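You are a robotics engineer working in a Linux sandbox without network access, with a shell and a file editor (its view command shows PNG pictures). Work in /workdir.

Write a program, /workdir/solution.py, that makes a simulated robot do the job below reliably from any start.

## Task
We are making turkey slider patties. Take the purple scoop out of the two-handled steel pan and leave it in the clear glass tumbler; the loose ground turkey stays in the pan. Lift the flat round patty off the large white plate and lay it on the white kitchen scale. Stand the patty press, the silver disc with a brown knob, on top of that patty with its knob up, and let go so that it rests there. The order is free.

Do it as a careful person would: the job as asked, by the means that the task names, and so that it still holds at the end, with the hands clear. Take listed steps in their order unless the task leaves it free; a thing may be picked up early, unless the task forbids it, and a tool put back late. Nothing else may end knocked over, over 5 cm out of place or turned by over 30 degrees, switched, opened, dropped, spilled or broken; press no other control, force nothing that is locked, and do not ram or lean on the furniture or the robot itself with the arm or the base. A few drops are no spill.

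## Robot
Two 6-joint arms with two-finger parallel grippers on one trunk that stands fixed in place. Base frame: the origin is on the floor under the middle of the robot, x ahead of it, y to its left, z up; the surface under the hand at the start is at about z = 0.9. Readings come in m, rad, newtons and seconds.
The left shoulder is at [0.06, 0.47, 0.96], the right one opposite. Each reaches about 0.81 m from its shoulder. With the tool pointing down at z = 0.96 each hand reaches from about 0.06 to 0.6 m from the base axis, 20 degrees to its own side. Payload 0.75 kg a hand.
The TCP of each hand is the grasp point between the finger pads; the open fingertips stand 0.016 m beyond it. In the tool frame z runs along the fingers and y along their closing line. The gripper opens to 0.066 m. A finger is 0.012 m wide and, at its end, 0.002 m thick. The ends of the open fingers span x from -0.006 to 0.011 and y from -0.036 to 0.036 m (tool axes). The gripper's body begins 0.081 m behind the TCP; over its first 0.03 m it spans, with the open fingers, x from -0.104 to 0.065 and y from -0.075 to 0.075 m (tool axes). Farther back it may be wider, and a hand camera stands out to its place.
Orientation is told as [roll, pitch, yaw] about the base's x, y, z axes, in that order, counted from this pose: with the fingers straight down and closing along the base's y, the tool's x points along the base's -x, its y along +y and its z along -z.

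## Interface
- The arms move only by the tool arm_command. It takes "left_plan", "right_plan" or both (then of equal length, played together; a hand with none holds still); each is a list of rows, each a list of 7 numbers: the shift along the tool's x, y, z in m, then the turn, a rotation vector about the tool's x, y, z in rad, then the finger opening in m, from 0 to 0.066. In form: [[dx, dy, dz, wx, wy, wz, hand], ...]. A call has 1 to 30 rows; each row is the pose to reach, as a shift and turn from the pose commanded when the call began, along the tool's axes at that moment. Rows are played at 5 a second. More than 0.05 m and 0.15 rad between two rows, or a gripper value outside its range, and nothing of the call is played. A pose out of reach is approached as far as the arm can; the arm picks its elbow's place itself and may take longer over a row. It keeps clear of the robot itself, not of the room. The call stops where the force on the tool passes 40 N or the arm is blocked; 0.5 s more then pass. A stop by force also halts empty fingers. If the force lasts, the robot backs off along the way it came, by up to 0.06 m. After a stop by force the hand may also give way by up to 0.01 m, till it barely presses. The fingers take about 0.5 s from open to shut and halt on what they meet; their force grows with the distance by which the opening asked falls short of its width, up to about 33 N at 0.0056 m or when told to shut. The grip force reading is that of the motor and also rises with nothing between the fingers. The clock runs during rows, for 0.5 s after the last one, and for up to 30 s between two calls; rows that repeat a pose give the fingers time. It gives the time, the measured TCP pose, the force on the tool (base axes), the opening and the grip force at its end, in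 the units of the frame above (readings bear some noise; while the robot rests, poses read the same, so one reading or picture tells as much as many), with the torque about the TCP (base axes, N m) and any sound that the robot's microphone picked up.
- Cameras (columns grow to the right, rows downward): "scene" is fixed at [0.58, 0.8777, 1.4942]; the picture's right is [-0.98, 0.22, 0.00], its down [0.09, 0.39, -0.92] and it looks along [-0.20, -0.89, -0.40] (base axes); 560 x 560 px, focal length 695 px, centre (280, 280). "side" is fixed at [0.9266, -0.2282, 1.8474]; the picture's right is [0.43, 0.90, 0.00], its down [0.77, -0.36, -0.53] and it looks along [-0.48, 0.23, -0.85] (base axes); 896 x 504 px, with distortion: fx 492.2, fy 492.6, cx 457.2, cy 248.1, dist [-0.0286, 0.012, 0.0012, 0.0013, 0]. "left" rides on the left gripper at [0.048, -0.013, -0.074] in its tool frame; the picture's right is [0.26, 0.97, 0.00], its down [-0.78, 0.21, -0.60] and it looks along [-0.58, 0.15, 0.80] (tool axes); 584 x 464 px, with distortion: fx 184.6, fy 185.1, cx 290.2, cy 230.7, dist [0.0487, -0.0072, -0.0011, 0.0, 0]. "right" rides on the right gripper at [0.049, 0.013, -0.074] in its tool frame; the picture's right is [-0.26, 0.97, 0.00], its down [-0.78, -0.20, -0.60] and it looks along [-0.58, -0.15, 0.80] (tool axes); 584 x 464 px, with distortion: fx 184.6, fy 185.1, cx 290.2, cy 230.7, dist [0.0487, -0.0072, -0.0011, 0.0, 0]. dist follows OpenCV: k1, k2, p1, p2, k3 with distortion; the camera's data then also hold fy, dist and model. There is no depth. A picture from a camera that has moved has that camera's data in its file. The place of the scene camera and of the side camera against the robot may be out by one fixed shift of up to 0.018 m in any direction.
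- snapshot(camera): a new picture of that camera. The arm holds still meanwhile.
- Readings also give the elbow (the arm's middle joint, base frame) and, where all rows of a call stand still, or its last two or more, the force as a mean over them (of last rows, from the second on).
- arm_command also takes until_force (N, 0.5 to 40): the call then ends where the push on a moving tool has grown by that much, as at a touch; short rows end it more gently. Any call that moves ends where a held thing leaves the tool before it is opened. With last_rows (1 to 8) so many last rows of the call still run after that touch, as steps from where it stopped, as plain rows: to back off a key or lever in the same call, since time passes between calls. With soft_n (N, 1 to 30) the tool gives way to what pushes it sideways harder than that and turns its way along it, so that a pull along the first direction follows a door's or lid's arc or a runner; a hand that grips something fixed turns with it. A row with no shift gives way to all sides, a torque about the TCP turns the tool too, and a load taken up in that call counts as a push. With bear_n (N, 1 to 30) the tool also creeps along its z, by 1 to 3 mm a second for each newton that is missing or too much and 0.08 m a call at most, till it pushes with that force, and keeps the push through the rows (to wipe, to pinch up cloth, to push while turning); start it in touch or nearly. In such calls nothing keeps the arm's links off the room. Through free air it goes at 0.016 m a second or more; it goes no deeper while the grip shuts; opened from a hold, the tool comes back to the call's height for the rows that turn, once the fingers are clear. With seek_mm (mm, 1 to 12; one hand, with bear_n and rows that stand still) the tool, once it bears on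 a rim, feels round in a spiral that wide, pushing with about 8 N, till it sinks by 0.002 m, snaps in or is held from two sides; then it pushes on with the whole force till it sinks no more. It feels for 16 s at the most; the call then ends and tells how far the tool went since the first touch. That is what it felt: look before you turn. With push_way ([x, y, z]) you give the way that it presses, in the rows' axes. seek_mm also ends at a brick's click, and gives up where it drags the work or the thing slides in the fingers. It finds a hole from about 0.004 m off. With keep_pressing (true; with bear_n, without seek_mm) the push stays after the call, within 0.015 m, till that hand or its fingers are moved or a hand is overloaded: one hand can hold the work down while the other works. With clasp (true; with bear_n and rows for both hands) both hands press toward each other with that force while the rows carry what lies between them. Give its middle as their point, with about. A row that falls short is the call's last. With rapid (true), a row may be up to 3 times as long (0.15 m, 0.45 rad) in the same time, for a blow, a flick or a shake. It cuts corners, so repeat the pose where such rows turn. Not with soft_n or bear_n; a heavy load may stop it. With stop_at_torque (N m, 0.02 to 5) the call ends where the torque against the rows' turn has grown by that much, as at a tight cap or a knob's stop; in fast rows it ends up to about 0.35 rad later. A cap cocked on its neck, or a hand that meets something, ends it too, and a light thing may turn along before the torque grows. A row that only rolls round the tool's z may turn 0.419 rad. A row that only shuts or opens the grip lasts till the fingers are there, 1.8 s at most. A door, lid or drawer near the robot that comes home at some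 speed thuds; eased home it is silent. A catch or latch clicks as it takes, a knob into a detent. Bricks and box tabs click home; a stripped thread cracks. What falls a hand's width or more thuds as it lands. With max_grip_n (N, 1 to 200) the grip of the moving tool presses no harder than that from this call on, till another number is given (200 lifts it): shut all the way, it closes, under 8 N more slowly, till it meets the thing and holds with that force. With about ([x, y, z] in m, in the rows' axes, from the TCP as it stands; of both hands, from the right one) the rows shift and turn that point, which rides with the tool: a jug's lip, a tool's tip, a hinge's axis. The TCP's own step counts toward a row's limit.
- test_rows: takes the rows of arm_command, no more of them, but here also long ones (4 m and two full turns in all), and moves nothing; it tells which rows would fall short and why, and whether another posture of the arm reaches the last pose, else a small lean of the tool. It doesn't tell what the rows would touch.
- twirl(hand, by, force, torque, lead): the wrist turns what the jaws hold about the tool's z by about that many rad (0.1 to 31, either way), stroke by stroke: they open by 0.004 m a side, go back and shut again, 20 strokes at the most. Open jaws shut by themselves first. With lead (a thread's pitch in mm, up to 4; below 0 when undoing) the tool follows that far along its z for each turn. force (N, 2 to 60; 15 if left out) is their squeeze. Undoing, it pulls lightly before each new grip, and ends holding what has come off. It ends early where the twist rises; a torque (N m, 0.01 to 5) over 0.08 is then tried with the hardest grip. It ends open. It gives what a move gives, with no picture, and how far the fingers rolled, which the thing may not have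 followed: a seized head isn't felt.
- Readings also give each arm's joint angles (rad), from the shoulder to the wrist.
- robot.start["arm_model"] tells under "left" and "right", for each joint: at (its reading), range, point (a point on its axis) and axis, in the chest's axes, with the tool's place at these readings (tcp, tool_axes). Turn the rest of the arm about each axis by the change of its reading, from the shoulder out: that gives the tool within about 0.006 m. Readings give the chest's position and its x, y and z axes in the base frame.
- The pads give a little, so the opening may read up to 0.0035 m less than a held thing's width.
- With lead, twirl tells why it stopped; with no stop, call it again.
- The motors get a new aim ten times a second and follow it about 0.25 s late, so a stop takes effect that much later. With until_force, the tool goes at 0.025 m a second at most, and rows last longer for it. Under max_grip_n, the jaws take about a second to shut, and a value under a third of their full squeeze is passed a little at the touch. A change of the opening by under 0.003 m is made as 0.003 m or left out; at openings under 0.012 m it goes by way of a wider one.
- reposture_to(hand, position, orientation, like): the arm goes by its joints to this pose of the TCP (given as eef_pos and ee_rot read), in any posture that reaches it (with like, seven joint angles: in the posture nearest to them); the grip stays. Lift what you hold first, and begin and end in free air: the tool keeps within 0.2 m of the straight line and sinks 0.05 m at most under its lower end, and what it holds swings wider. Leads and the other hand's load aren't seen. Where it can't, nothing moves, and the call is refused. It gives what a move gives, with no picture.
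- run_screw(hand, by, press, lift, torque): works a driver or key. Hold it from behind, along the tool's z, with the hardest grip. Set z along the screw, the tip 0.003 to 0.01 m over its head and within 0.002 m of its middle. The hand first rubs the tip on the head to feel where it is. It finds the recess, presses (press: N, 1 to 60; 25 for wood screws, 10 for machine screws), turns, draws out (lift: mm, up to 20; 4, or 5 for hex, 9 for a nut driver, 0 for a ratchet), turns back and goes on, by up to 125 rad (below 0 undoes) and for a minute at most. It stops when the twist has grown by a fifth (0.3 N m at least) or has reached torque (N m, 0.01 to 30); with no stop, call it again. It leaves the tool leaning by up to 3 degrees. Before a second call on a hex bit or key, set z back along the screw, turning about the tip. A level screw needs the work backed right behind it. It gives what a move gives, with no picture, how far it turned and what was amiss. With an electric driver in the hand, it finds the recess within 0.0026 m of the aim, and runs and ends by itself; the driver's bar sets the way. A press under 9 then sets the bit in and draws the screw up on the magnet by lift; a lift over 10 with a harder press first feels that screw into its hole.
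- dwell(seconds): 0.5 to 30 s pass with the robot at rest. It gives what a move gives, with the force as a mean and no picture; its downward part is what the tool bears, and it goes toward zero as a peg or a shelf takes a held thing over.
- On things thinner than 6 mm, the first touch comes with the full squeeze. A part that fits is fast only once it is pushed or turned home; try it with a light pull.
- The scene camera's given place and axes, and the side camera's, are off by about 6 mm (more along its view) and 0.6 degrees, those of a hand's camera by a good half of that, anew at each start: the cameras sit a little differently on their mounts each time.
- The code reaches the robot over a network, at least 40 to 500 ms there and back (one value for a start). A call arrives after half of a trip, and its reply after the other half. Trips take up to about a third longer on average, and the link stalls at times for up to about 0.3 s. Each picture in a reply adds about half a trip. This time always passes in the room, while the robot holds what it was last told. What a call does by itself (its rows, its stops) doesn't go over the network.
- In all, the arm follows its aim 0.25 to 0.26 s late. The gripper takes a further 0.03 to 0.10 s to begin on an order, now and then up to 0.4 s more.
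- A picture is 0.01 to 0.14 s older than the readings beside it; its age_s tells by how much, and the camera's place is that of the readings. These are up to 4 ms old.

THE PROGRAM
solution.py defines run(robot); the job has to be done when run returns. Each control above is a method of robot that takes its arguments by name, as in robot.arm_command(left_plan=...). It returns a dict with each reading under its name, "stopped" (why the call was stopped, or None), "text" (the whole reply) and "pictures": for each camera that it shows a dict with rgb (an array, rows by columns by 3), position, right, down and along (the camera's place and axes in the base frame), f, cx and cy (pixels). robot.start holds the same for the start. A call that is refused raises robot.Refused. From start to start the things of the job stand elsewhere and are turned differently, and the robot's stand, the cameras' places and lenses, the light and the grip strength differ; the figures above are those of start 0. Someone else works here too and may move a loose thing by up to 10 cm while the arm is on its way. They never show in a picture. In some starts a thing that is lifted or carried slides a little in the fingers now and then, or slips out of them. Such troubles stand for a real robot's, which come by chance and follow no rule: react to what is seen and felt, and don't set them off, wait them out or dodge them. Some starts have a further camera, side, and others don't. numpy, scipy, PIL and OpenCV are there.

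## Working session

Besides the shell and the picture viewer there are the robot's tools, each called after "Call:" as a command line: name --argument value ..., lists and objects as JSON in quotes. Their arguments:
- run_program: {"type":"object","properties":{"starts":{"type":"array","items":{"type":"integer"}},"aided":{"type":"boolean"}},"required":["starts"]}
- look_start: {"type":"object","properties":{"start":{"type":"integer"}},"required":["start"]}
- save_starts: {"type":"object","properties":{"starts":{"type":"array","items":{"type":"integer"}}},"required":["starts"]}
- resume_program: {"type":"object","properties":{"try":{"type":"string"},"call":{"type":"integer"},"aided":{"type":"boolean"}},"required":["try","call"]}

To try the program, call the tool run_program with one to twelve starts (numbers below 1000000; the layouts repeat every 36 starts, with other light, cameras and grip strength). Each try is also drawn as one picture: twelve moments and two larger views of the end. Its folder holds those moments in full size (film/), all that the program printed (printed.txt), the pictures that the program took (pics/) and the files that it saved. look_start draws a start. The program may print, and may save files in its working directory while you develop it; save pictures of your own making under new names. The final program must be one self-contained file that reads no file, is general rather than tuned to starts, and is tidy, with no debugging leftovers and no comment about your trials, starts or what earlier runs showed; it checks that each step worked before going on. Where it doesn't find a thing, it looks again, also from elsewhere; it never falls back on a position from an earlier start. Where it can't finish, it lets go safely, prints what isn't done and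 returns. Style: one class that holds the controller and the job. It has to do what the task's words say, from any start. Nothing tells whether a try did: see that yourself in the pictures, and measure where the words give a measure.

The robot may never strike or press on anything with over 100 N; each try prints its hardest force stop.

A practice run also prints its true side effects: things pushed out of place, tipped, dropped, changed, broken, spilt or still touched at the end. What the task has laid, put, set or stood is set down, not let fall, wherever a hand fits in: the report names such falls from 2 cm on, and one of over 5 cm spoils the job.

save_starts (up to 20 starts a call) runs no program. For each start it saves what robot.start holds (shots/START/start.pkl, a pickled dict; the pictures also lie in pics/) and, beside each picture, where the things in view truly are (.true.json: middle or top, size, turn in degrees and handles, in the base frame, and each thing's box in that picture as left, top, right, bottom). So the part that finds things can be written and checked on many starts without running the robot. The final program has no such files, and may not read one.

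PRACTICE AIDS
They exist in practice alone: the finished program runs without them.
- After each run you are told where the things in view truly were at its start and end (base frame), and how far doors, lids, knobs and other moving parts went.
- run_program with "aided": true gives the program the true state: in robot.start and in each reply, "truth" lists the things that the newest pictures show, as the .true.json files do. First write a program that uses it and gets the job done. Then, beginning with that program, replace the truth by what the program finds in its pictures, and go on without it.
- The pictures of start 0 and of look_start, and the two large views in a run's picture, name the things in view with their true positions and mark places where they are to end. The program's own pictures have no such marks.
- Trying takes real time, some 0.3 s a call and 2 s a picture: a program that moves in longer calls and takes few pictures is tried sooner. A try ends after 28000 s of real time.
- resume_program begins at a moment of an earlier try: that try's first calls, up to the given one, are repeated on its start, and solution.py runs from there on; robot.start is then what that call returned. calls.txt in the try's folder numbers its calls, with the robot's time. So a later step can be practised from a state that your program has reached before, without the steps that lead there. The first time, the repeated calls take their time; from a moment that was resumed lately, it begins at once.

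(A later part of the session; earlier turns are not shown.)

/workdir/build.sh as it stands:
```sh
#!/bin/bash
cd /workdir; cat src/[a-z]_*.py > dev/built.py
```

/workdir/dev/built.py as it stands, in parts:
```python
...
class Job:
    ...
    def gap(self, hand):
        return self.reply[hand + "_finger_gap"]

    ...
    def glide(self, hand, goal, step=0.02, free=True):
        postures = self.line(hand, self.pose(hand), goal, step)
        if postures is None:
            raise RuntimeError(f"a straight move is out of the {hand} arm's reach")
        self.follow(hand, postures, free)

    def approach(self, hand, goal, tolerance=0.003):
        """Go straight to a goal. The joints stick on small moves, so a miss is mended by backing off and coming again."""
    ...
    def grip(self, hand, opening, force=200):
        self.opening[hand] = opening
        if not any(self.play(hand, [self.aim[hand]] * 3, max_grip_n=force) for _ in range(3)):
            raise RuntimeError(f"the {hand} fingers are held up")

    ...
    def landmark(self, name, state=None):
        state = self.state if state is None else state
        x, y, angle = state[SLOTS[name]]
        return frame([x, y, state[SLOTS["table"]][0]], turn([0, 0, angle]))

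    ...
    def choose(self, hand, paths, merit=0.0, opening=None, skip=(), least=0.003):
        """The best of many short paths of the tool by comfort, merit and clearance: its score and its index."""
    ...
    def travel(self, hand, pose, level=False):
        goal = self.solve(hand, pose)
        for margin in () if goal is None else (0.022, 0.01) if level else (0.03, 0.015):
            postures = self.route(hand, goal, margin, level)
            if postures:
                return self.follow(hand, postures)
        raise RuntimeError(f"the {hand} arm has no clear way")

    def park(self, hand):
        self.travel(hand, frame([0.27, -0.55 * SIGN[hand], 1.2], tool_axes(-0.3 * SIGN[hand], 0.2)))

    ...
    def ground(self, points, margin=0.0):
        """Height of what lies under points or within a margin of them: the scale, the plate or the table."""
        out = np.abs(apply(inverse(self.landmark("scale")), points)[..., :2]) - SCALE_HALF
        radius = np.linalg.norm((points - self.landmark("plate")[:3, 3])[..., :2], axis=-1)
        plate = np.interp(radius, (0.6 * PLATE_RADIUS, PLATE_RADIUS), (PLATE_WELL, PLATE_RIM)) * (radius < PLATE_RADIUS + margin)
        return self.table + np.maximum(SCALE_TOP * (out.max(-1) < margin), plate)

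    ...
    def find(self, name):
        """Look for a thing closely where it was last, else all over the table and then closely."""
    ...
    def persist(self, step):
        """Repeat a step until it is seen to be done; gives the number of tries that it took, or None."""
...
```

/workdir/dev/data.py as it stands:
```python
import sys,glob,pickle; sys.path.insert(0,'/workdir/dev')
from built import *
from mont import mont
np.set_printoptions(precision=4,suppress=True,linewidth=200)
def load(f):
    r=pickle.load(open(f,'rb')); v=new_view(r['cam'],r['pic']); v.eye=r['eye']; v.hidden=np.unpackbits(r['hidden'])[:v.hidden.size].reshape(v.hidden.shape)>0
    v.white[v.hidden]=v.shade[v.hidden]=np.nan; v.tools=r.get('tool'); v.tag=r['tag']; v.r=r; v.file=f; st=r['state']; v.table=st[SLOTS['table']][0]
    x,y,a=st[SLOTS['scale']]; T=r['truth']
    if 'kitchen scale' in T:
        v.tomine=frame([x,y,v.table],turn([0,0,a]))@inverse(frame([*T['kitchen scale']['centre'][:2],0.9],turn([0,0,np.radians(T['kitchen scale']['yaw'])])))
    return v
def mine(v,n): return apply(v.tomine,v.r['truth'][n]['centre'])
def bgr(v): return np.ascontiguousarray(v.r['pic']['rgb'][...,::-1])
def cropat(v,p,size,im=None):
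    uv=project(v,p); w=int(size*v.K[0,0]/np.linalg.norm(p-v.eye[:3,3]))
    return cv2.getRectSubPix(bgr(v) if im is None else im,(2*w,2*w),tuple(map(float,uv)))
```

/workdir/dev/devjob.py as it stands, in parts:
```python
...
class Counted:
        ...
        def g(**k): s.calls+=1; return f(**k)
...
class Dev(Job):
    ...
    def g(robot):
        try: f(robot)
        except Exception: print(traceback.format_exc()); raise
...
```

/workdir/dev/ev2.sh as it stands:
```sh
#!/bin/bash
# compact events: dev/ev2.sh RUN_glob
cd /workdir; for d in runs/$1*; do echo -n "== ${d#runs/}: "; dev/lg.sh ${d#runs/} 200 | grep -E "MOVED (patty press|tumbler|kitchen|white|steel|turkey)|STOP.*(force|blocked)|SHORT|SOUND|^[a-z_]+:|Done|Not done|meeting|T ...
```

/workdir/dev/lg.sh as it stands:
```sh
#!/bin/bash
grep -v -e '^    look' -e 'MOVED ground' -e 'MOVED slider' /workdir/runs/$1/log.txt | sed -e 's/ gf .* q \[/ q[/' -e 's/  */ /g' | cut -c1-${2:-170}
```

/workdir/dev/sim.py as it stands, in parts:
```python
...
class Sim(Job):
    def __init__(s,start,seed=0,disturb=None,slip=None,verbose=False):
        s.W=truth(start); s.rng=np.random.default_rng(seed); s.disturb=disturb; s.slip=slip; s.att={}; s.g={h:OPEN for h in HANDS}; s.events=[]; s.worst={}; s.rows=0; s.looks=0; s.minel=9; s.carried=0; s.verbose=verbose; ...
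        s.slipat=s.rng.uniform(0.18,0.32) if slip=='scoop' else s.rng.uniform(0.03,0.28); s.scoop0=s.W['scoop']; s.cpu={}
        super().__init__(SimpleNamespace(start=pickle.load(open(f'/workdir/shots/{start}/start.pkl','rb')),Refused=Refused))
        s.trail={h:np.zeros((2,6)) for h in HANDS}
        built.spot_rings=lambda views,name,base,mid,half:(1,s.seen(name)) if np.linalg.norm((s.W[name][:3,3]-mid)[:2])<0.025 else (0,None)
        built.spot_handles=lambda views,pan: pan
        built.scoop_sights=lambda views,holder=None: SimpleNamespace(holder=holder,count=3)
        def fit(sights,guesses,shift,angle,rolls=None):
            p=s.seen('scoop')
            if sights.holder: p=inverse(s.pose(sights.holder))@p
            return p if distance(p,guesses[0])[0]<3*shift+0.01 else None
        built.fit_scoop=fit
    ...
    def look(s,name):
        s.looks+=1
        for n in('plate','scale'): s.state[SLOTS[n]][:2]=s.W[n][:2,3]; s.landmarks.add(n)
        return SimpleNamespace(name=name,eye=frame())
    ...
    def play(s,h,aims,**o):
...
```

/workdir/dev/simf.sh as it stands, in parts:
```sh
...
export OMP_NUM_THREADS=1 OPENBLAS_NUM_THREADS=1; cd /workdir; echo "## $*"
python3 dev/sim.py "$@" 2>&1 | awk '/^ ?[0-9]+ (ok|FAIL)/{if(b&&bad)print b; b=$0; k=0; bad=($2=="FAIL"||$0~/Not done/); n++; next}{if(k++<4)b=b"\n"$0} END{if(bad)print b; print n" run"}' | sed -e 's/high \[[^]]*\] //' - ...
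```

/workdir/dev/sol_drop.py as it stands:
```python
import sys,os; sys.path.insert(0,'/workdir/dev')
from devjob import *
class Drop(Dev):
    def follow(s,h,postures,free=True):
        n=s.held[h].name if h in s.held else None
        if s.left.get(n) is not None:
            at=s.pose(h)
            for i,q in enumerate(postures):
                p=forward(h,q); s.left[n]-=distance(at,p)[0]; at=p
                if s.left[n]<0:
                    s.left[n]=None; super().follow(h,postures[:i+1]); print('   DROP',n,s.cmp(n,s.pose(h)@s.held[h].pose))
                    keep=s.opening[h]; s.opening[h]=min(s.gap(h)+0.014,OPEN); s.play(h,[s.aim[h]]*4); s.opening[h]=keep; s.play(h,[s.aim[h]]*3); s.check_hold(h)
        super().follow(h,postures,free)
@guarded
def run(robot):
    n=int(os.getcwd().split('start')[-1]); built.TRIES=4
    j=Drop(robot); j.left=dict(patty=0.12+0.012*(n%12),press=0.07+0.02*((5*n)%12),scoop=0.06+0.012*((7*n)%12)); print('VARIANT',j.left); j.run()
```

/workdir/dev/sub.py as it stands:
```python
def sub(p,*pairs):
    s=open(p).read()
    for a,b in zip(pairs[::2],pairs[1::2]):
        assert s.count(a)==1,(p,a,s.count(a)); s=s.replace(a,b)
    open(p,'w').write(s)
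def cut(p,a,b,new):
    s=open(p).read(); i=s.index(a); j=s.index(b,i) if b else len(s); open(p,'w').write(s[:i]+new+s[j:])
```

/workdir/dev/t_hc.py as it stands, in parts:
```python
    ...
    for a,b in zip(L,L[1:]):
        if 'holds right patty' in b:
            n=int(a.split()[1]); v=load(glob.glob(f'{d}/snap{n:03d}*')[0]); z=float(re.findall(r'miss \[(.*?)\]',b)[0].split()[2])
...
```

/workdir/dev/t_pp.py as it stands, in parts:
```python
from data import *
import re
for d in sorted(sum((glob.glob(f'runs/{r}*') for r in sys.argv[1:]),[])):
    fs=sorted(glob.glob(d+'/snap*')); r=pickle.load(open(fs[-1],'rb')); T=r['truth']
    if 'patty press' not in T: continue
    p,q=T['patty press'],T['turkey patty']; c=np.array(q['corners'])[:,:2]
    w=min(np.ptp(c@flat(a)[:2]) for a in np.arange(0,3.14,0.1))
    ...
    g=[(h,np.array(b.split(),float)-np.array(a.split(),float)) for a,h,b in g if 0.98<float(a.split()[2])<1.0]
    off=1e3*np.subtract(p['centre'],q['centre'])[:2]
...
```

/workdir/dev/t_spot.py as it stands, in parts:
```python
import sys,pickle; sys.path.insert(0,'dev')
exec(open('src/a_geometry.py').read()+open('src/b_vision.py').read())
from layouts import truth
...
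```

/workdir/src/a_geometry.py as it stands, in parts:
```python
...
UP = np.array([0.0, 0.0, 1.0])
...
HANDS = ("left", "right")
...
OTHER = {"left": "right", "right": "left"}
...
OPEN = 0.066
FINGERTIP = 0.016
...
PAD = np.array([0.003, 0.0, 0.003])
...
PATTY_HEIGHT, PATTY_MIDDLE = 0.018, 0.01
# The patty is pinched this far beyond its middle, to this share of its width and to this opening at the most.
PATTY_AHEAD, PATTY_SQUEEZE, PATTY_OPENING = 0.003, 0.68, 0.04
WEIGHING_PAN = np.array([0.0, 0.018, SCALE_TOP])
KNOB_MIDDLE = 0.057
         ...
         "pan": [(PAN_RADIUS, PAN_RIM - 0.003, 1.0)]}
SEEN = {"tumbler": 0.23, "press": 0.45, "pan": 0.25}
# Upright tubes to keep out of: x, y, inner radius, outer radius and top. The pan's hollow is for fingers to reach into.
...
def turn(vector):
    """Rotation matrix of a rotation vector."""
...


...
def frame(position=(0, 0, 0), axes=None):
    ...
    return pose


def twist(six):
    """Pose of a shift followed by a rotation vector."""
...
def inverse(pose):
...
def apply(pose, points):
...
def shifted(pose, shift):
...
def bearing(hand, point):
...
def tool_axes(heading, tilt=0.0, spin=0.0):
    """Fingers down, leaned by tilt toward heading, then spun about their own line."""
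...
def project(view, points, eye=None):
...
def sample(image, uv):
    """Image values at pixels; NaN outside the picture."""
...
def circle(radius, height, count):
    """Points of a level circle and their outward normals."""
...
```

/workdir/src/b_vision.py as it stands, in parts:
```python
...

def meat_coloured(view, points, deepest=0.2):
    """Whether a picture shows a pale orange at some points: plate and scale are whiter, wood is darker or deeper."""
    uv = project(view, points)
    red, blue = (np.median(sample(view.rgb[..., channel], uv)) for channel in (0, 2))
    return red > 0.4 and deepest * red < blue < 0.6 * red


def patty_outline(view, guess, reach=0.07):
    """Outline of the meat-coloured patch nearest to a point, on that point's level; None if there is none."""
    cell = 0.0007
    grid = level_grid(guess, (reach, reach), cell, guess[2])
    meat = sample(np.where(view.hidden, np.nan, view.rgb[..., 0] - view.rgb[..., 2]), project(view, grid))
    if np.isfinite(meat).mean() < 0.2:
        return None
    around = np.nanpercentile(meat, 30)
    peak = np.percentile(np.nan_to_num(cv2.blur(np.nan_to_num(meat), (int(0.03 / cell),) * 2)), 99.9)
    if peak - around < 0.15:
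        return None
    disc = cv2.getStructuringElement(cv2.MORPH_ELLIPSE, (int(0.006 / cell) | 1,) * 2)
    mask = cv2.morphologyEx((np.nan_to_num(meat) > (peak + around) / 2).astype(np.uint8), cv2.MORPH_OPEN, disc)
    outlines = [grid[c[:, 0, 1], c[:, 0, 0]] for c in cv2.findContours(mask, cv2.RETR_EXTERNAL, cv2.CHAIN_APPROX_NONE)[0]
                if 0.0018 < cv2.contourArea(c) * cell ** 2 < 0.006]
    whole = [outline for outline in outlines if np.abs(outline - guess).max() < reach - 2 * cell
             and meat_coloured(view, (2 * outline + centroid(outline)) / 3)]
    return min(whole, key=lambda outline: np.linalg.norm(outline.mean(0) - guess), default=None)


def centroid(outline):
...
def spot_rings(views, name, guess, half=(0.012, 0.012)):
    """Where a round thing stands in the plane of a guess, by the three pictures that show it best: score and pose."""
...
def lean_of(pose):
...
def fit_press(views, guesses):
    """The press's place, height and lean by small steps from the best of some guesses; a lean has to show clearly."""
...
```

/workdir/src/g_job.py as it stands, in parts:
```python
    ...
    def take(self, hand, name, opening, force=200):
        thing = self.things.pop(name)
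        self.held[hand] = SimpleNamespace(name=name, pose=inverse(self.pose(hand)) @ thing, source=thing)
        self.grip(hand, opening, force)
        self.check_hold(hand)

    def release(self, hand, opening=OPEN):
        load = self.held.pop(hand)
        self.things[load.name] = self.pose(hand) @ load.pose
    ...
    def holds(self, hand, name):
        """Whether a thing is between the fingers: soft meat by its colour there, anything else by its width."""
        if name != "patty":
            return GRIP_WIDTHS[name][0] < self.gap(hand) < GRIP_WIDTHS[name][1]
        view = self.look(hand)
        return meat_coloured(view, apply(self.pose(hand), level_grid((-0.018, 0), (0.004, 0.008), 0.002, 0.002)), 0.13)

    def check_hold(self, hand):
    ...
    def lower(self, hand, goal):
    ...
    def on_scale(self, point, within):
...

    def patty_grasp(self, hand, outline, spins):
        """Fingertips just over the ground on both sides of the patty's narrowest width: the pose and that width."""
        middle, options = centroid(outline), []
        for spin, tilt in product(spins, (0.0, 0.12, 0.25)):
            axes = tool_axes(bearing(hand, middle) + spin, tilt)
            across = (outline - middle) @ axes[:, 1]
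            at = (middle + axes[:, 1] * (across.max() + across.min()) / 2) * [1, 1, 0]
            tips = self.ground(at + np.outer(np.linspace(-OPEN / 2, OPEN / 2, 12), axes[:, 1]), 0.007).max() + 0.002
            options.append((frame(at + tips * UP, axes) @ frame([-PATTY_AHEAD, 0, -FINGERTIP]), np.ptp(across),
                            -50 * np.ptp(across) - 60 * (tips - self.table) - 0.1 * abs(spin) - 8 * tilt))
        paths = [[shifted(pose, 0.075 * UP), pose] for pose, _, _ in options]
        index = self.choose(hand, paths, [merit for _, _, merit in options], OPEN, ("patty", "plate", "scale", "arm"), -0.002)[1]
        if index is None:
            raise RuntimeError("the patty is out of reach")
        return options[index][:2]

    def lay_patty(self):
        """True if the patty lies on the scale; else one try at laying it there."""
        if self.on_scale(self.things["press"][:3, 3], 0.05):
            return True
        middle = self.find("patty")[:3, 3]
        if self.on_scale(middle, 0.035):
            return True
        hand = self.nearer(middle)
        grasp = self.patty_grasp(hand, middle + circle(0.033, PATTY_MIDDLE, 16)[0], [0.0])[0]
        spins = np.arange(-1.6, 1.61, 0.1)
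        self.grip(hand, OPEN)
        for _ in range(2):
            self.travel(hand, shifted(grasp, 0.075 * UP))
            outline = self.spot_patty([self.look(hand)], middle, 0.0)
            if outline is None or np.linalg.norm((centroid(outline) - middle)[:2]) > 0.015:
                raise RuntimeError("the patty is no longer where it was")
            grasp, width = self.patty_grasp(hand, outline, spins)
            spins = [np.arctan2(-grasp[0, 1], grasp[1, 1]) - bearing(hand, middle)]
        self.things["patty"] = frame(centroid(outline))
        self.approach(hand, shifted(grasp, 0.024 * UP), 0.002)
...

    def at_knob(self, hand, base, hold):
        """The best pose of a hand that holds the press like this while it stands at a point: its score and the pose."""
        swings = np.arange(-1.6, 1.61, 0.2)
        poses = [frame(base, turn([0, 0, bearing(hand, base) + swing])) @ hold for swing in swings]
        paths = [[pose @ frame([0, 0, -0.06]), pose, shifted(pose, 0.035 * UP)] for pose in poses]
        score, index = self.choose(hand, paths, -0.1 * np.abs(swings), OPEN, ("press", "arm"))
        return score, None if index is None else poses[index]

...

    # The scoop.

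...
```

```bash
cd /workdir; cat > /tmp/e.py <<'E'
import sys; sys.path.insert(0,'dev')
from sub import *
sub('src/a_geometry.py','0.003, 0.68, 0.04','0.003, 0.74, 0.04','"press": 0.45, "pan": 0.25}','"press": 0.36, "held press": 0.28, "pan": 0.25}')
cut('src/b_vision.py','def meat_coloured','def patty_outline','''def meat_coloured(view, points, shaded=False):
    """Whether a picture shows a pale orange at some points: plate and scale are whiter, wood is darker or deeper."""
    uv = project(view, points)
    red, blue = (np.median(sample(view.rgb[..., channel], uv)) for channel in (0, 2))
    darkest, deepest = (0.28, 0.12) if shaded else (0.4, 0.2)
    return red > darkest and deepest * red < blue < 0.6 * red


''')
sub('src/g_job.py','0.002, 0.002)), 0.13)','0.002, 0.002)), shaded=True)')
cut('src/g_job.py','    def patty_grasp','        paths = [[shifted(pose, 0.075','''    def patty_grasp(self, hand, outline, spins):
        """Fingertips just over the ground on both sides of the patty's narrowest width: the pose and that width."""
        middle, options = centroid(outline), []
        for spin, tilt, slope in product(spins, (0.0, 0.12, 0.25), (0.0, 0.14, -0.14, 0.28, -0.28)):
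            axes = tool_axes(bearing(hand, middle) + spin, tilt)
            across = (outline - middle) @ axes[:, 1]
            at = (middle + axes[:, 1] * (across.max() + across.min()) / 2) * [1, 1, 0]
            axes = axes @ turn([slope, 0, 0])
            tips = at + np.outer(np.linspace(-OPEN / 2, OPEN / 2, 12), axes[:, 1])
            height = (self.ground(tips, 0.007) - tips[:, 2]).max() + 0.002
            options.append((frame(at + height * UP, axes) @ frame([-PATTY_AHEAD, 0, -FINGERTIP]), np.ptp(across),
                            -50 * np.ptp(across) - 150 * (height - self.table) - 0.1 * abs(spin) - 8 * tilt - abs(slope)))
''')
sub('src/g_job.py',
'''        grasp = self.patty_grasp(hand, middle + circle(0.033, PATTY_MIDDLE, 16)[0], [0.0])[0]
        spins = np.arange(-1.6, 1.61, 0.1)
''','''        spins = np.arange(-1.6, 1.61, 0.1)
        grasp = self.patty_grasp(hand, middle + circle(0.033, PATTY_MIDDLE, 64)[0], spins)[0]
''')
cut('src/g_job.py','    def at_knob','    # The scoop.','''    def at_knob(self, hand, stand, hold):
        """The best pose of a hand that holds the press like this while it stands so: its score and the pose."""
        swings = np.arange(-1.6, 1.61, 0.2)
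        poses = [stand @ twist([0, 0, 0, 0, 0, bearing(hand, stand[:3, 3]) + swing]) @ hold for swing in swings]
        paths = [[pose @ frame([0, 0, -0.06]), pose, shifted(pose, 0.035 * UP)] for pose in poses]
        score, index = self.choose(hand, paths, -0.1 * np.abs(swings), OPEN, ("press", "arm"))
        return score, None if index is None else poses[index]

    def over_patty(self, hand, seat, height):
        pose = self.at_knob(hand, frame(apply(self.landmark("scale"), seat)), inverse(self.held[hand].pose))[1]
        if pose is None:
            raise RuntimeError("the patty is out of reach")
        return shifted(pose, height * UP)

    def press_on_patty(self):
        press, patty = self.things["press"], self.things["patty"]
        off = press[:3, 3] - patty[:3, 3]
        return np.linalg.norm(off[:2]) < 0.018 and off[2] > 0.006 and lean_of(press) < 0.17 and self.on_scale(press[:3, 3], 0.05)

    def stand_press(self):
        """True if the press stands level on the patty; else one try at standing it there."""
        stand = self.find("press")
        if self.press_on_patty():
            return True
        if not self.on_scale(stand[:3, 3], 0.09):
            self.find("patty")
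        if not self.on_scale(self.things["patty"][:3, 3], 0.035):
            raise RuntimeError("the patty is not on the scale")
        seat = apply(inverse(self.landmark("scale")), self.things["patty"][:3, 3] + PATTY_HEIGHT * UP)
        holds = {tilt: frame(KNOB_MIDDLE * UP, tool_axes(0, tilt)) @ frame(-PAD) for tilt in np.arange(0, 1.21, 0.1)}
        ends = (stand, frame(apply(self.landmark("scale"), seat)))
        score, hand, tilt = max((min(self.at_knob(hand, end, holds[tilt])[0] for end in ends) - tilt, hand, tilt)
                                for hand, tilt in product(HANDS, holds))
        if not np.isfinite(score):
            raise RuntimeError("the press is out of reach")
        self.park(OTHER[hand])
        grasp = self.at_knob(hand, stand, holds[tilt])[1]
        self.grip(hand, OPEN)
        self.travel(hand, grasp @ frame([0, 0, -0.06]))
        score, seen = spot_rings([self.look(hand)], "press", stand, (0.02, 0.02))
        if score < SEEN["press"]:
            raise RuntimeError("the press is no longer where it was")
        grasp = shifted(grasp, seen[:3, 3] - stand[:3, 3])
        self.things["press"] = grasp @ inverse(holds[tilt])
        self.approach(hand, grasp)
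        self.take(hand, "press", 0.0)
        self.glide(hand, shifted(grasp, 0.03 * UP), 0.005)
        self.travel(hand, self.over_patty(hand, seat, 0.025), level=True)
        views = [self.look(camera) for camera in (hand, *self.fixed)]
        self.check_hold(hand)
        load = self.held[hand]
        score, seen = fit_press(views, [shifted(self.pose(hand) @ load.pose, -slid * UP) for slid in (0, 0.006, 0.012)])
        if score > SEEN["held press"]:
            load.pose = inverse(self.pose(hand)) @ seen
        self.glide(hand, self.over_patty(hand, seat, 0.014), 0.006)
        self.lower(hand, self.over_patty(hand, seat, 0.0))
        return False

''')
sub('dev/sim.py',"built.spot_rings=lambda views,name,base,mid,half:(1,s.seen(name)) if np.linalg.norm((s.W[name][:3,3]-mid)[:2])<0.025 else (0,None)",
"built.spot_rings=lambda views,name,g,half:(1,s.seen(name)) if np.linalg.norm((s.W[name][:3,3]-g[:3,3])[:2])<0.025 else (0,None)\n        built.fit_press=lambda views,gs:(1,gs[0])")
sub('dev/sol_drop.py',"s.play(h,[s.aim[h]]*3); s.check_hold(h)","s.play(h,[s.aim[h]]*3); s.check_hold(h); break")
E
python3 /tmp/e.py; ./build.sh; export OMP_NUM_THREADS=1 OPENBLAS_NUM_THREADS=1 PYTHONPATH=$PYTHONPATH:dev; python3 dev/t_fp.py hand '03[012]*' noside | awk '{s=s" "$8} END{print s}' | cut -c1-300; python3 dev/t_fp.py hand '03[012]*' noside | tail -2; python3 dev/t_fp.py hand '03[012]*' own | tail -2; dev/simf.sh; dev/simf.sh -s patty
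```

```text
 1.] 0.49 0.39 0.49 0.45 0.39 0.41 0.47 12.] 0.45 -1.] 3.] 0.44 3.] 1.] 0.44 0.41 0.40 2.] 14.] -2.] 2.] 0.41 0.43 0.47 0.45 0.] -0.34 1.09
26 mean [ 0.44 -0.26  1.32  0.64 -0.34  1.88  0.56  0.43  0.5 ] 
std [1.46 1.82 1.45 1.07 1.88 1.21 1.09 0.04 0.04]
26 mean [ 0.44 -0.26  1.32  1.53 -0.56  0.1   0.37  0.38  0.25] 
std [1.46 1.82 1.45 0.68 1.61 1.35 1.01 0.06 0.02]
## 
36 run
## -s patty
 1 FAIL Not done: the patty is not on the scale; the press is not on the patty el0.79 {patty@recover: -13, plate@recover: 1, } 12s
      slip patty [ 0.372 -0.239] fall 0.037
      lay_patty: the patty is not in the right hand
      empty grip
      lay_patty: the patty is not in the right hand
 6 FAIL Not done: the patty is not on the scale; the press is not on the patty el0.72 {pan@recover: -15, patty@recover: -13, plate@recover: 1, } 13s
      slip patty [ 0.372 -0.189] fall 0.037
      lay_patty: the patty is not in the right hand
      empty grip
      lay_patty: the patty is not in the right hand
26 FAIL Not done: the patty is not on the scale; the press is not on the patty el0.76 {patty@recover: -12, plate@recover: 1, pan@pick_scoop: 7} 12s
      slip patty [ 0.373 -0.193] fall 0.038
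      lay_patty: the patty is not in the right hand
      empty grip
      lay_patty: the patty is not in the right hand
27 FAIL Not done: the patty is not on the scale; the press is not on the patty el0.86 {table@recover: 1, patty@recover: -15, plate@recover: 7, scale@recover: -2, } 13s
      slip patty [ 0.407 -0.292] fall 0.040
      lay_patty: the patty is not in the right hand
      empty grip
      lay_patty: the patty is not in the right hand
36 run
```

```bash
cd /workdir; cat > solution.py <<'E'
import sys,os; sys.path.insert(0,'/workdir/dev')
from devjob import *
@guarded
def run(robot):
    built.TRIES=3; built.PATTY_OPENING=0.035
    j=Dev(robot); j.persist(j.begin); j.persist(j.lay_patty)
E
```

```text
(no output)
```

Call:
run_program --starts '[74,76,88,89]' --aided true

```text
start 74: the program ran to its end; ended at 198 s after 95 calls; force stops 0; side effects: none; picture: runs/033_start74/film.png
truly, at the start (base frame, m): purple portion scoop middle [0.654, -0.023, 0.984], turned 45.0 degrees; tumbler middle [0.316, 0.144, 0.946], turned -10.0 degrees; turkey patty middle [0.45, -0.28, 0.915]; kitchen scale pan top [0.37, -0.012, 0.918], turned 0.0 degrees; patty press middle [0.384, 0.269, 0.937], turned -172.0 degrees; kitchen scale middle [0.37, -0.03, 0.909], turned 0.0 degrees; kitchen scale tare button middle [0.425, -0.116, 0.919], slid to -0.0 (shut 0.0, open 0.002); white patty plate middle [0.45, -0.28, 0.912], turned -90.0 degrees
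truly, at the end (base frame, m): purple portion scoop middle [0.654, -0.023, 0.984], turned 45.0 degrees; tumbler middle [0.316, 0.144, 0.946], turned -10.0 degrees; turkey patty middle [0.372, -0.011, 0.927]; kitchen scale pan top [0.37, -0.012, 0.918], turned 0.0 degrees; patty press middle [0.384, 0.269, 0.937], turned -172.0 degrees; kitchen scale middle [0.37, -0.03, 0.909], turned 0.0 degrees; kitchen scale tare button middle [0.425, -0.116, 0.919], slid to -0.0 (shut 0.0, open 0.002); white patty plate middle [0.45, -0.28, 0.912], turned -90.0 degrees; ground turkey lump middle [0.669, 0.06, 0.934]; ground turkey scrap middle [0.665, 0.106, 0.935]; ground turkey lump middle [0.714, 0.031, 0.941]; parsley leaf middle [0.722, -0.026, 0.92], turned -90.0 degrees; ground turkey scrap middle [0.694, 0.113, 0.923]; ground turkey lump middle [0.711, 0.091, 0.927]; ground turkey lump middle [0.741, 0.002, 0.942]; ground turkey lump middle [0.736, 0.056, 0.94]
truly, parts that move: kitchen scale tare button slides from 0 (shut) to 2 (open) mm: -0 at the start, -0 to -0 on the way, -0 at the end

start 76: the program ran to its end; ended at 147 s after 70 calls; force stops 0; side effects: none; picture: runs/033_start76/film.png
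truly, at the start (base frame, m): purple portion scoop middle [0.654, -0.123, 0.984], turned 45.0 degrees; tumbler middle [0.48, 0.135, 0.946], turned 125.0 degrees; turkey patty middle [0.45, -0.38, 0.915]; kitchen scale pan top [0.37, -0.112, 0.918], turned 0.0 degrees; patty press middle [0.283, 0.133, 0.937], turned -74.0 degrees; kitchen scale middle [0.37, -0.13, 0.909], turned 0.0 degrees; kitchen scale tare button middle [0.425, -0.216, 0.919], slid to -0.0 (shut 0.0, open 0.002); white patty plate middle [0.45, -0.38, 0.912], turned -90.0 degrees
truly, at the end (base frame, m): purple portion scoop middle [0.654, -0.123, 0.984], turned 45.0 degrees; tumbler middle [0.48, 0.135, 0.946], turned 125.0 degrees; turkey patty middle [0.371, -0.109, 0.928]; kitchen scale pan top [0.37, -0.112, 0.918], turned 0.0 degrees; patty press middle [0.283, 0.133, 0.937], turned -74.0 degrees; kitchen scale middle [0.37, -0.13, 0.909], turned 0.0 degrees; kitchen scale tare button middle [0.425, -0.216, 0.919], slid to -0.0 (shut 0.0, open 0.002); white patty plate middle [0.45, -0.38, 0.912], turned -90.0 degrees; ground turkey lump middle [0.669, -0.04, 0.934]; ground turkey scrap middle [0.665, 0.006, 0.935]; ground turkey lump middle [0.714, -0.069, 0.941]; ground turkey scrap middle [0.694, 0.013, 0.923]; ground turkey lump middle [0.711, -0.009, 0.927]; ground turkey lump middle [0.741, -0.098, 0.942]; ground turkey lump middle [0.736, -0.044, 0.94]; steel mixing pan middle [0.751, -0.05, 0.969], turned -90.0 degrees
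truly, parts that move: kitchen scale tare button slides from 0 (shut) to 2 (open) mm: -0 at the start, -0 to -0 on the way, -0 at the end

start 88: the program ran to its end; ended at 149 s after 70 calls; force stops 0; side effects: none; picture: runs/033_start88/film.png
truly, at the start (base frame, m): purple portion scoop middle [0.654, -0.023, 0.984], turned 45.0 degrees; tumbler middle [0.467, 0.223, 0.946], turned -18.0 degrees; turkey patty middle [0.45, -0.28, 0.915]; kitchen scale pan top [0.37, -0.012, 0.918], turned 0.0 degrees; patty press middle [0.291, 0.245, 0.937], turned -159.0 degrees; kitchen scale middle [0.37, -0.03, 0.909], turned 0.0 degrees; kitchen scale tare button middle [0.425, -0.116, 0.919], slid to -0.0 (shut 0.0, open 0.002); white patty plate middle [0.45, -0.28, 0.912], turned -90.0 degrees
truly, at the end (base frame, m): purple portion scoop middle [0.654, -0.023, 0.984], turned 45.0 degrees; tumbler middle [0.467, 0.223, 0.946], turned -18.0 degrees; turkey patty middle [0.371, -0.008, 0.927]; kitchen scale pan top [0.37, -0.012, 0.918], turned 0.0 degrees; patty press middle [0.291, 0.245, 0.937], turned -159.0 degrees; kitchen scale middle [0.37, -0.03, 0.909], turned 0.0 degrees; kitchen scale tare button middle [0.425, -0.116, 0.919], slid to -0.0 (shut 0.0, open 0.002); white patty plate middle [0.45, -0.28, 0.912], turned -90.0 degrees; ground turkey lump middle [0.669, 0.06, 0.934]; ground turkey scrap middle [0.665, 0.106, 0.935]; ground turkey lump middle [0.714, 0.031, 0.941]; ground turkey scrap middle [0.694, 0.113, 0.923]; ground turkey lump middle [0.711, 0.091, 0.927]; ground turkey lump middle [0.741, 0.002, 0.942]; ground turkey lump middle [0.736, 0.056, 0.94]; steel mixing pan middle [0.751, 0.05, 0.969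], turned -90.0 degrees
truly, parts that move: kitchen scale tare button slides from 0 (shut) to 2 (open) mm: -0 at the start, -0 to -0 on the way, -0 at the end

start 89: the program ran to its end; ended at 142 s after 70 calls; force stops 0; side effects: none; picture: runs/033_start89/film.png
truly, at the start (base frame, m): purple portion scoop middle [0.654, -0.073, 0.984], turned 45.0 degrees; tumbler middle [0.45, 0.126, 0.946], turned -53.0 degrees; turkey patty middle [0.45, -0.33, 0.915]; kitchen scale pan top [0.37, -0.062, 0.918], turned 0.0 degrees; patty press middle [0.31, 0.185, 0.937], turned 145.0 degrees; kitchen scale middle [0.37, -0.08, 0.909], turned 0.0 degrees; kitchen scale tare button middle [0.425, -0.166, 0.919], slid to -0.0 (shut 0.0, open 0.002); white patty plate middle [0.45, -0.33, 0.912], turned -90.0 degrees
truly, at the end (base frame, m): purple portion scoop middle [0.654, -0.073, 0.984], turned 45.0 degrees; tumbler middle [0.45, 0.126, 0.946], turned -53.0 degrees; turkey patty middle [0.373, -0.061, 0.927]; kitchen scale pan top [0.37, -0.062, 0.918], turned 0.0 degrees; patty press middle [0.31, 0.185, 0.937], turned 145.0 degrees; kitchen scale middle [0.37, -0.08, 0.909], turned 0.0 degrees; kitchen scale tare button middle [0.425, -0.166, 0.919], slid to -0.0 (shut 0.0, open 0.002); white patty plate middle [0.45, -0.33, 0.912], turned -90.0 degrees; ground turkey lump middle [0.669, 0.01, 0.934]; ground turkey scrap middle [0.665, 0.056, 0.935]; ground turkey lump middle [0.714, -0.019, 0.941]; ground turkey scrap middle [0.694, 0.063, 0.923]; ground turkey lump middle [0.711, 0.041, 0.927]; ground turkey lump middle [0.741, -0.048, 0.942]; ground turkey lump middle [0.736, 0.006, 0.94]; steel mixing pan middle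 [0.751, 0.0, 0.969], turned -90.0 degrees
truly, parts that move: kitchen scale tare button slides from 0 (shut) to 2 (open) mm: -0 at the start, -0 to -0 on the way, -0 at the end
```

```bash
cd /workdir; for s in 74 76 88 89; do echo "== $s"; dev/lg.sh 033_start$s 220 | grep -E "holds|lay_patty:" | uniq -w 34 | head -8 | sed -e 's/z\[[^]]*\]//' -e 's/ q\[.*//' -e 's/holds right patty//' | cut -c1-150; done
```

```text
== 74
  True 0.0344 [ 0.4514 -0.2845 0.9237]  miss [ 0.4 -1.1 8.1] top 12 corners [-4, -1, 2, 1]
  False 0.0338 [ 0.4495 -0.2823 0.952 ]  miss [-0.7 -1.1 37.3] top 12 corners [-4, -1, 1, -7]
lay_patty: the patty is not in the right hand
  False 0.0338 [ 0.4495 -0.2823 0.952 ]  miss [-0.6 -1.1 37.3] top 12 corners [-4, -1, 1, -7]
  True 0.0342 [ 0.4493 -0.2796 0.9238]  miss [ 0.5 -1.2 8. ] top 13 corners [-4, 0, 0, 0]
  True 0.034 [ 0.4496 -0.2792 0.9641]  miss [ 0.7 -0.8 9.3] top 13 corners [-4, -1, 1, 0]
== 76
  True 0.0346 [ 0.4473 -0.3784 0.9221]  miss [-0.5 -3.1 7.5] top 12 corners [-5, -2, 1, 4]
  True 0.0345 [ 0.4478 -0.3817 0.9589]  miss [-0.2 -2.5 9. ] top 12 corners [-3, -1, -3, 3]
== 88
  True 0.0341 [ 0.4578 -0.28 0.9221]  miss [ 0.6 -2. 6.1] top 13 corners [-3, 2, 2, 2]
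  True 0.0338 [ 0.4543 -0.2748 0.9532]  miss [ 0.9 -2. 8.2] top 14 corners [-4, 2, 1, -1]
== 89
  True 0.0342 [ 0.4504 -0.3312 0.9213]  miss [-3.6 -1.4 5.8] top 12 corners [-5, -3, 3, 1]
  True 0.0338 [ 0.4507 -0.3312 0.9215]  miss [-3.4 -1.4 6. ] top 12 corners [-5, -3, 3, 1]
  True 0.0337 [ 0.4499 -0.3285 0.9575]  miss [-2.3 -1.7 8.2] top 13 corners [-7, -5, 6, 3]
```

```bash
cd /workdir; cat > /tmp/e.py <<'E'
import sys; sys.path.insert(0,'dev')
from sub import *
sub('src/a_geometry.py','0.003, 0.74, 0.04','0.003, 0.72, 0.038')
sub('src/g_job.py','''        self.grip(hand, opening, force)
        self.check_hold(hand)
''','''        self.grip(hand, opening, force)
        # Fingers that went a little too far would open again if later rows asked for the first opening.
        self.opening[hand] = float(np.clip(self.gap(hand) - 0.0005, 0.0, opening))
        self.check_hold(hand)
''')
E
python3 /tmp/e.py; ./build.sh; sed -i 's/,scoop=0.06+0.012\*((7\*n)%12))/)/' dev/sol_drop.py; cp dev/sol_drop.py solution.py; tail -3 solution.py
```

```text
def run(robot):
    n=int(os.getcwd().split('start')[-1]); built.TRIES=4
    j=Drop(robot); j.left=dict(patty=0.12+0.012*(n%12),press=0.07+0.02*((5*n)%12)); print('VARIANT',j.left); j.run()
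```

Call:
run_program --starts '[85,86,89,91,92,93,94,95]' --aided true

```text
start 85: the program ran to its end; ended at 515 s after 252 calls; force stops 0; side effects: none; picture: runs/034_start85/film.png
truly, at the start (base frame, m): purple portion scoop middle [0.654, -0.123, 0.984], turned 45.0 degrees; tumbler middle [0.449, 0.149, 0.946], turned -65.0 degrees; turkey patty middle [0.45, -0.38, 0.915]; kitchen scale pan top [0.37, -0.112, 0.918], turned 0.0 degrees; patty press middle [0.299, 0.175, 0.937], turned -20.0 degrees; kitchen scale middle [0.37, -0.13, 0.909], turned 0.0 degrees; kitchen scale tare button middle [0.425, -0.216, 0.919], slid to -0.0 (shut 0.0, open 0.002); white patty plate middle [0.45, -0.38, 0.912], turned -90.0 degrees
truly, at the end (base frame, m): purple portion scoop middle [0.449, 0.124, 0.976], turned 91.0 degrees; tumbler middle [0.449, 0.149, 0.946], turned -65.0 degrees; turkey patty middle [0.371, -0.124, 0.926]; kitchen scale pan top [0.37, -0.112, 0.918], turned 0.0 degrees; patty press middle [0.375, -0.109, 0.971], turned -19.0 degrees; white patty plate middle [0.45, -0.38, 0.912], turned -90.0 degrees
truly, parts that move: kitchen scale tare button slides from 0 (shut) to 2 (open) mm: -0 at the start, -0 to -0 on the way, -0 at the end

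start 86: the program ran to its end; ended at 477 s after 233 calls; force stops 0; side effects: none; picture: runs/034_start86/film.png
truly, at the start (base frame, m): purple portion scoop middle [0.654, -0.023, 0.984], turned 45.0 degrees; tumbler middle [0.465, 0.282, 0.946], turned 145.0 degrees; turkey patty middle [0.45, -0.28, 0.915]; kitchen scale pan top [0.37, -0.012, 0.918], turned 0.0 degrees; patty press middle [0.298, 0.207, 0.937], turned 0.0 degrees; kitchen scale middle [0.37, -0.03, 0.909], turned 0.0 degrees; kitchen scale tare button middle [0.425, -0.116, 0.919], slid to -0.0 (shut 0.0, open 0.002); white patty plate middle [0.45, -0.28, 0.912], turned -90.0 degrees
truly, at the end (base frame, m): purple portion scoop middle [0.483, 0.264, 0.976], turned 133.0 degrees; tumbler middle [0.465, 0.282, 0.946], turned 145.0 degrees; turkey patty middle [0.367, -0.012, 0.926]; kitchen scale pan top [0.37, -0.012, 0.918], turned 0.0 degrees; patty press middle [0.364, -0.008, 0.973], turned -9.0 degrees; white patty plate middle [0.449, -0.28, 0.912], turned -90.0 degrees
truly, parts that move: kitchen scale tare button slides from 0 (shut) to 2 (open) mm: -0 at the start, -0 to -0 on the way, -0 at the end

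start 89: the program ran to its end; ended at 1480 s after 760 calls; force stops 0; side effects: none; picture: runs/034_start89/film.png
truly, at the start (base frame, m): purple portion scoop middle [0.654, -0.073, 0.984], turned 45.0 degrees; tumbler middle [0.45, 0.126, 0.946], turned -53.0 degrees; turkey patty middle [0.45, -0.33, 0.915]; kitchen scale pan top [0.37, -0.062, 0.918], turned 0.0 degrees; patty press middle [0.31, 0.185, 0.937], turned 145.0 degrees; kitchen scale middle [0.37, -0.08, 0.909], turned 0.0 degrees; kitchen scale tare button middle [0.425, -0.166, 0.919], slid to -0.0 (shut 0.0, open 0.002); white patty plate middle [0.45, -0.33, 0.912], turned -90.0 degrees
truly, at the end (base frame, m): purple portion scoop middle [0.444, 0.102, 0.976], turned 76.0 degrees; tumbler middle [0.45, 0.126, 0.946], turned -53.0 degrees; turkey patty middle [0.371, -0.064, 0.926]; kitchen scale pan top [0.37, -0.062, 0.918], turned 0.0 degrees; patty press middle [0.353, -0.066, 0.971], turned 133.0 degrees; white patty plate middle [0.45, -0.33, 0.912], turned -90.0 degrees
truly, parts that move: kitchen scale tare button slides from 0 (shut) to 2 (open) mm: -0 at the start, -0 to -0 on the way, -0 at the end

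start 91: the program ran to its end; ended at 512 s after 248 calls; force stops 0; side effects: none; picture: runs/034_start91/film.png
truly, at the start (base frame, m): purple portion scoop middle [0.654, -0.023, 0.984], turned 45.0 degrees; tumbler middle [0.513, 0.26, 0.946], turned 0.0 degrees; turkey patty middle [0.45, -0.28, 0.915]; kitchen scale pan top [0.37, -0.012, 0.918], turned 0.0 degrees; patty press middle [0.285, 0.165, 0.937], turned 107.0 degrees; kitchen scale middle [0.37, -0.03, 0.909], turned 0.0 degrees; kitchen scale tare button middle [0.425, -0.116, 0.919], slid to -0.0 (shut 0.0, open 0.002); white patty plate middle [0.45, -0.28, 0.912], turned -90.0 degrees
truly, at the end (base frame, m): purple portion scoop middle [0.503, 0.249, 0.985], turned 43.0 degrees; tumbler middle [0.513, 0.26, 0.946], turned 0.0 degrees; turkey patty middle [0.368, -0.013, 0.926]; kitchen scale pan top [0.37, -0.012, 0.918], turned 0.0 degrees; patty press middle [0.366, -0.013, 0.972], turned 99.0 degrees; white patty plate middle [0.447, -0.278, 0.912], turned -92.0 degrees
truly, parts that move: kitchen scale tare button slides from 0 (shut) to 2 (open) mm: -0 at the start, -0 to -0 on the way, -0 at the end

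start 92: the program ran to its end; ended at 941 s after 527 calls; force stops 0; side effects: none; picture: runs/034_start92/film.png
truly, at the start (base frame, m): purple portion scoop middle [0.654, -0.123, 0.984], turned 45.0 degrees; tumbler middle [0.534, 0.174, 0.946], turned -25.0 degrees; turkey patty middle [0.45, -0.38, 0.915]; kitchen scale pan top [0.37, -0.112, 0.918], turned 0.0 degrees; patty press middle [0.299, 0.115, 0.937], turned 85.0 degrees; kitchen scale middle [0.37, -0.13, 0.909], turned 0.0 degrees; kitchen scale tare button middle [0.425, -0.216, 0.919], slid to -0.0 (shut 0.0, open 0.002); white patty plate middle [0.45, -0.38, 0.912], turned -90.0 degrees
truly, at the end (base frame, m): purple portion scoop middle [0.522, 0.153, 0.976], turned 59.0 degrees; tumbler middle [0.534, 0.174, 0.946], turned -25.0 degrees; turkey patty middle [0.391, -0.152, 0.929]; kitchen scale pan top [0.37, -0.112, 0.918], turned 0.0 degrees; patty press middle [0.373, -0.103, 0.966], turned 71.0 degrees; white patty plate middle [0.45, -0.381, 0.912], turned -90.0 degrees
truly, parts that move: kitchen scale tare button slides from 0 (shut) to 2 (open) mm: -0 at the start, -0 to -0 on the way, -0 at the end

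start 93: the program ran to its end; ended at 448 s after 242 calls; force stops 0; side effects: none; picture: runs/034_start93/film.png
truly, at the start (base frame, m): purple portion scoop middle [0.654, -0.023, 0.984], turned 45.0 degrees; tumbler middle [0.486, 0.149, 0.946], turned -159.0 degrees; turkey patty middle [0.45, -0.28, 0.915]; kitchen scale pan top [0.37, -0.012, 0.918], turned 0.0 degrees; patty press middle [0.334, 0.236, 0.937], turned 101.0 degrees; kitchen scale middle [0.37, -0.03, 0.909], turned 0.0 degrees; kitchen scale tare button middle [0.425, -0.116, 0.919], slid to -0.0 (shut 0.0, open 0.002); white patty plate middle [0.45, -0.28, 0.912], turned -90.0 degrees
truly, at the end (base frame, m): purple portion scoop middle [0.506, 0.088, 0.976], turned 48.0 degrees; tumbler middle [0.521, 0.108, 0.946], turned -159.0 degrees; turkey patty middle [0.37, -0.013, 0.926]; kitchen scale pan top [0.37, -0.012, 0.918], turned 0.0 degrees; patty press middle [0.369, -0.01, 0.973], turned 87.0 degrees; white patty plate middle [0.45, -0.28, 0.912], turned -90.0 degrees
truly, parts that move: kitchen scale tare button slides from 0 (shut) to 2 (open) mm: -0 at the start, -0 to -0 on the way, -0 at the end

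start 94: the program ran to its end; ended at 464 s after 261 calls; force stops 0; side effects: none; picture: runs/034_start94/film.png
truly, at the start (base frame, m): purple portion scoop middle [0.654, -0.323, 0.984], turned 45.0 degrees; tumbler middle [0.474, -0.07, 0.946], turned -48.0 degrees; turkey patty middle [0.45, -0.58, 0.915]; kitchen scale pan top [0.37, -0.312, 0.918], turned 0.0 degrees; patty press middle [0.32, -0.029, 0.937], turned -106.0 degrees; kitchen scale middle [0.37, -0.33, 0.909], turned 0.0 degrees; kitchen scale tare button middle [0.425, -0.416, 0.919], slid to -0.0 (shut 0.0, open 0.002); white patty plate middle [0.45, -0.58, 0.912], turned -90.0 degrees
truly, at the end (base frame, m): purple portion scoop middle [0.456, -0.088, 0.976], turned 40.0 degrees; tumbler middle [0.474, -0.07, 0.946], turned -48.0 degrees; turkey patty middle [0.37, -0.309, 0.926]; kitchen scale pan top [0.37, -0.312, 0.918], turned 0.0 degrees; patty press middle [0.368, -0.309, 0.973], turned -135.0 degrees; white patty plate middle [0.45, -0.58, 0.912], turned -90.0 degrees; kitchen scale tare button middle [0.425, -0.416, 0.919], slid to -0.0 (shut 0.0, open 0.002); kitchen scale middle [0.37, -0.33, 0.909], turned 0.0 degrees
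truly, parts that move: kitchen scale tare button slides from 0 (shut) to 2 (open) mm: -0 at the start, -0 to -0 on the way, -0 at the end

start 95: the program ran to its end; ended at 459 s after 245 calls; force stops 0; side effects: none; picture: runs/034_start95/film.png
truly, at the start (base frame, m): purple portion scoop middle [0.704, -0.173, 0.984], turned 45.0 degrees; tumbler middle [0.501, 0.074, 0.946], turned 91.0 degrees; turkey patty middle [0.5, -0.43, 0.915]; kitchen scale pan top [0.42, -0.162, 0.918], turned 0.0 degrees; patty press middle [0.334, 0.096, 0.937], turned -172.0 degrees; kitchen scale middle [0.42, -0.18, 0.909], turned 0.0 degrees; kitchen scale tare button middle [0.475, -0.266, 0.919], slid to -0.0 (shut 0.0, open 0.002); white patty plate middle [0.5, -0.43, 0.912], turned -90.0 degrees
truly, at the end (base frame, m): purple portion scoop middle [0.498, 0.05, 0.976], turned 84.0 degrees; tumbler middle [0.501, 0.074, 0.946], turned 91.0 degrees; turkey patty middle [0.42, -0.164, 0.926]; kitchen scale pan top [0.42, -0.162, 0.918], turned 0.0 degrees; patty press middle [0.418, -0.164, 0.973], turned 148.0 degrees; white patty plate middle [0.5, -0.43, 0.912], turned -90.0 degrees; kitchen scale tare button middle [0.475, -0.266, 0.919], slid to -0.0 (shut 0.0, open 0.002)
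truly, parts that move: kitchen scale tare button slides from 0 (shut) to 2 (open) mm: -0 at the start, -0 to -0 on the way, -0 at the end
```

```bash
cd /workdir; dev/ev2.sh 034 | grep .; PYTHONPATH=$PYTHONPATH:dev python3 dev/t_pp.py 034 | sed 's/  */ /g'
```

```text
== 034_start85:  DROP patty [ .426 -.296 .990] z[-.01 -. 1. ]|lp: patty lost r|lp: patty lost r| turkey patty -> [.426 -.303 .921] None| patty press -> [.349 .088 .938] 0| DROP press [ .364 -.048 .990] z[.03 .01 1. ]|sp: press lost r| turkey patty -> [.371 -.124 .926] None|sp: press lost r|Done.|
== 034_start86:  DROP patty [ .417 -.192 .991] z[-.01 -.01 1. ]|lp: patty lost r| DROP press [ .361 -.012 .972] z[-. -. 1.]| HO|Done.|
== 034_start89:  DROP patty [ .367 -.219 .959] z[-.01 -.02 1. ]|lp: patty lost r|lp: patty is not to be seen|lp: patty is not to be seen|sp: patty is not on the scale|sp: patty is not on the scale|sp: patty is not to be seen| turkey patty -> [.363 -.215 .914] None|lp: patty lost r| turkey patty -> [.369 -.06 .933] None| DROP press [.327 .128 .979] z[ .03 -.04 1. ]|sp: press lost l| turkey patty -> [.37 -.062 .929] None| patty press -> [.361 -.059 .975] 8| patty press -> [.355 -.058 .973] 14| patty press -> [.348 -.059 .971] 22| patty press -> [.36 -.064 .973] 10| patty press -> [.353 -.065 .971] 18| patty press -> [.362 -.066 .973] 8| patty press -> [.356 -.067 .971] 16| patty press -> [.364 -.065 .973] 6| patty press -> [.357 -.066 .972] 14| patty press -> [.362 -.065 .973] 8| patty press -> [.356 -.066 .971] 15| patty press -> [.36 -.065 .972] 9| patty press -> [.354 -.066 .971] 16| patty press -> [.3
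== 034_start91:  DROP patty [ .404 -.130 .988] z[-.06 -.02 1. ]|lp: patty lost r| patty press -> [.335 .147 .938] 0|sp: press is no longer where it was| steel mixing pan -> [.759 .056 .971] 1| HO|Done.|
== 034_start92:  DROP patty [ .361 -.247 .970] z[-.03 -.01 1. ]|lp: patty lost r| turkey patty -> [.363 -.266 .917] None| turkey patty -> [.364 -.266 .913] None|lp: patty lost r| turkey patty -> [.358 -.26 .917] None| DROP press [ .345 -.010 .981] z[.02 .02 1. ]|sp: press lost r| turkey patty -> [.389 -.147 .937] None| turkey patty -> [.389 -.148 .93] None| patty press -> [.375 -.1 .969] 19| patty press -> [.373 -.102 .967] 17| patty press -> [.374 -.102 .967] 16| patty press -> [.374 -.104 .967] 15| patty press -> [.376 -.102 .967] 15| patty press -> [.376 -.101 .966] 15| patty press -> [.372 -.102 .966] 14| patty press -> [.373 -.103 .966] 14| patty press -> [.373 -.104 .966] 14|sp: press lost r| patty press -> [.373 -.103 .966] 14|Not done: the press is not on the patty|
== 034_start93:  DROP patty [ .394 -.095 .991 ] z[-.09 -.03 1. ]|lp: patty lost r| turkey patty -> [.37 -.012 .928] None| DROP press [.362 .021 .987] z[ .01 -.02 1. ]|sp: press lost l| tumbler -> [.521 .108 .946] 0|Done.|
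== 034_start94:  DROP patty [ .395 -.398 .994] z[-.03 -.04 1. ]|lp: patty lost r| patty press -> [.35 -.106 .938] 0|sp: press is no longer where it was| DROP press [ .360 -.191 .992] z[.01 .01 1. ]|sp: press lost r|Done.|
== 034_start95:  DROP patty [ .438 -.236 .992] z[-.04 -.01 1. ]|lp: patty lost r| DROP press [ .389 -.079 .982] z[.02 .03 1. ]|sp: press lost r|Done.|
034_start85 off [ 4. 15.] tilt 10 z 0.971 w 31 seen 0.2 1.4 put []
034_start86 off [-3. 4.] tilt 4 z 0.973 w 38 seen -0.4 -0.1 put []
034_start89 off [-18. -2.] tilt 17 z 0.971 w 51 seen -4.2 -0.2 put ('l', [-0.1, -0.2, -0.6])
034_start91 off [-2. 0.] tilt 0 z 0.972 w 31 seen -2. 0.3 put ('l', [2.2, -1.0, 2.0])
034_start93 off [-1. 3.] tilt 2 z 0.973 w 33 seen -0.5 1.2 put ('l', [0.3, -0.4, 0.3])
034_start94 off [-2. 0.] tilt 2 z 0.973 w 41 seen -0.4 0.7 put ('r', [-0.1, -0.2, -1.1])
034_start95 off [-2. 0.] tilt 1 z 0.973 w 30 seen -1.2 0.6 put ('r', [-0.8, 0.2, 0.9])
```

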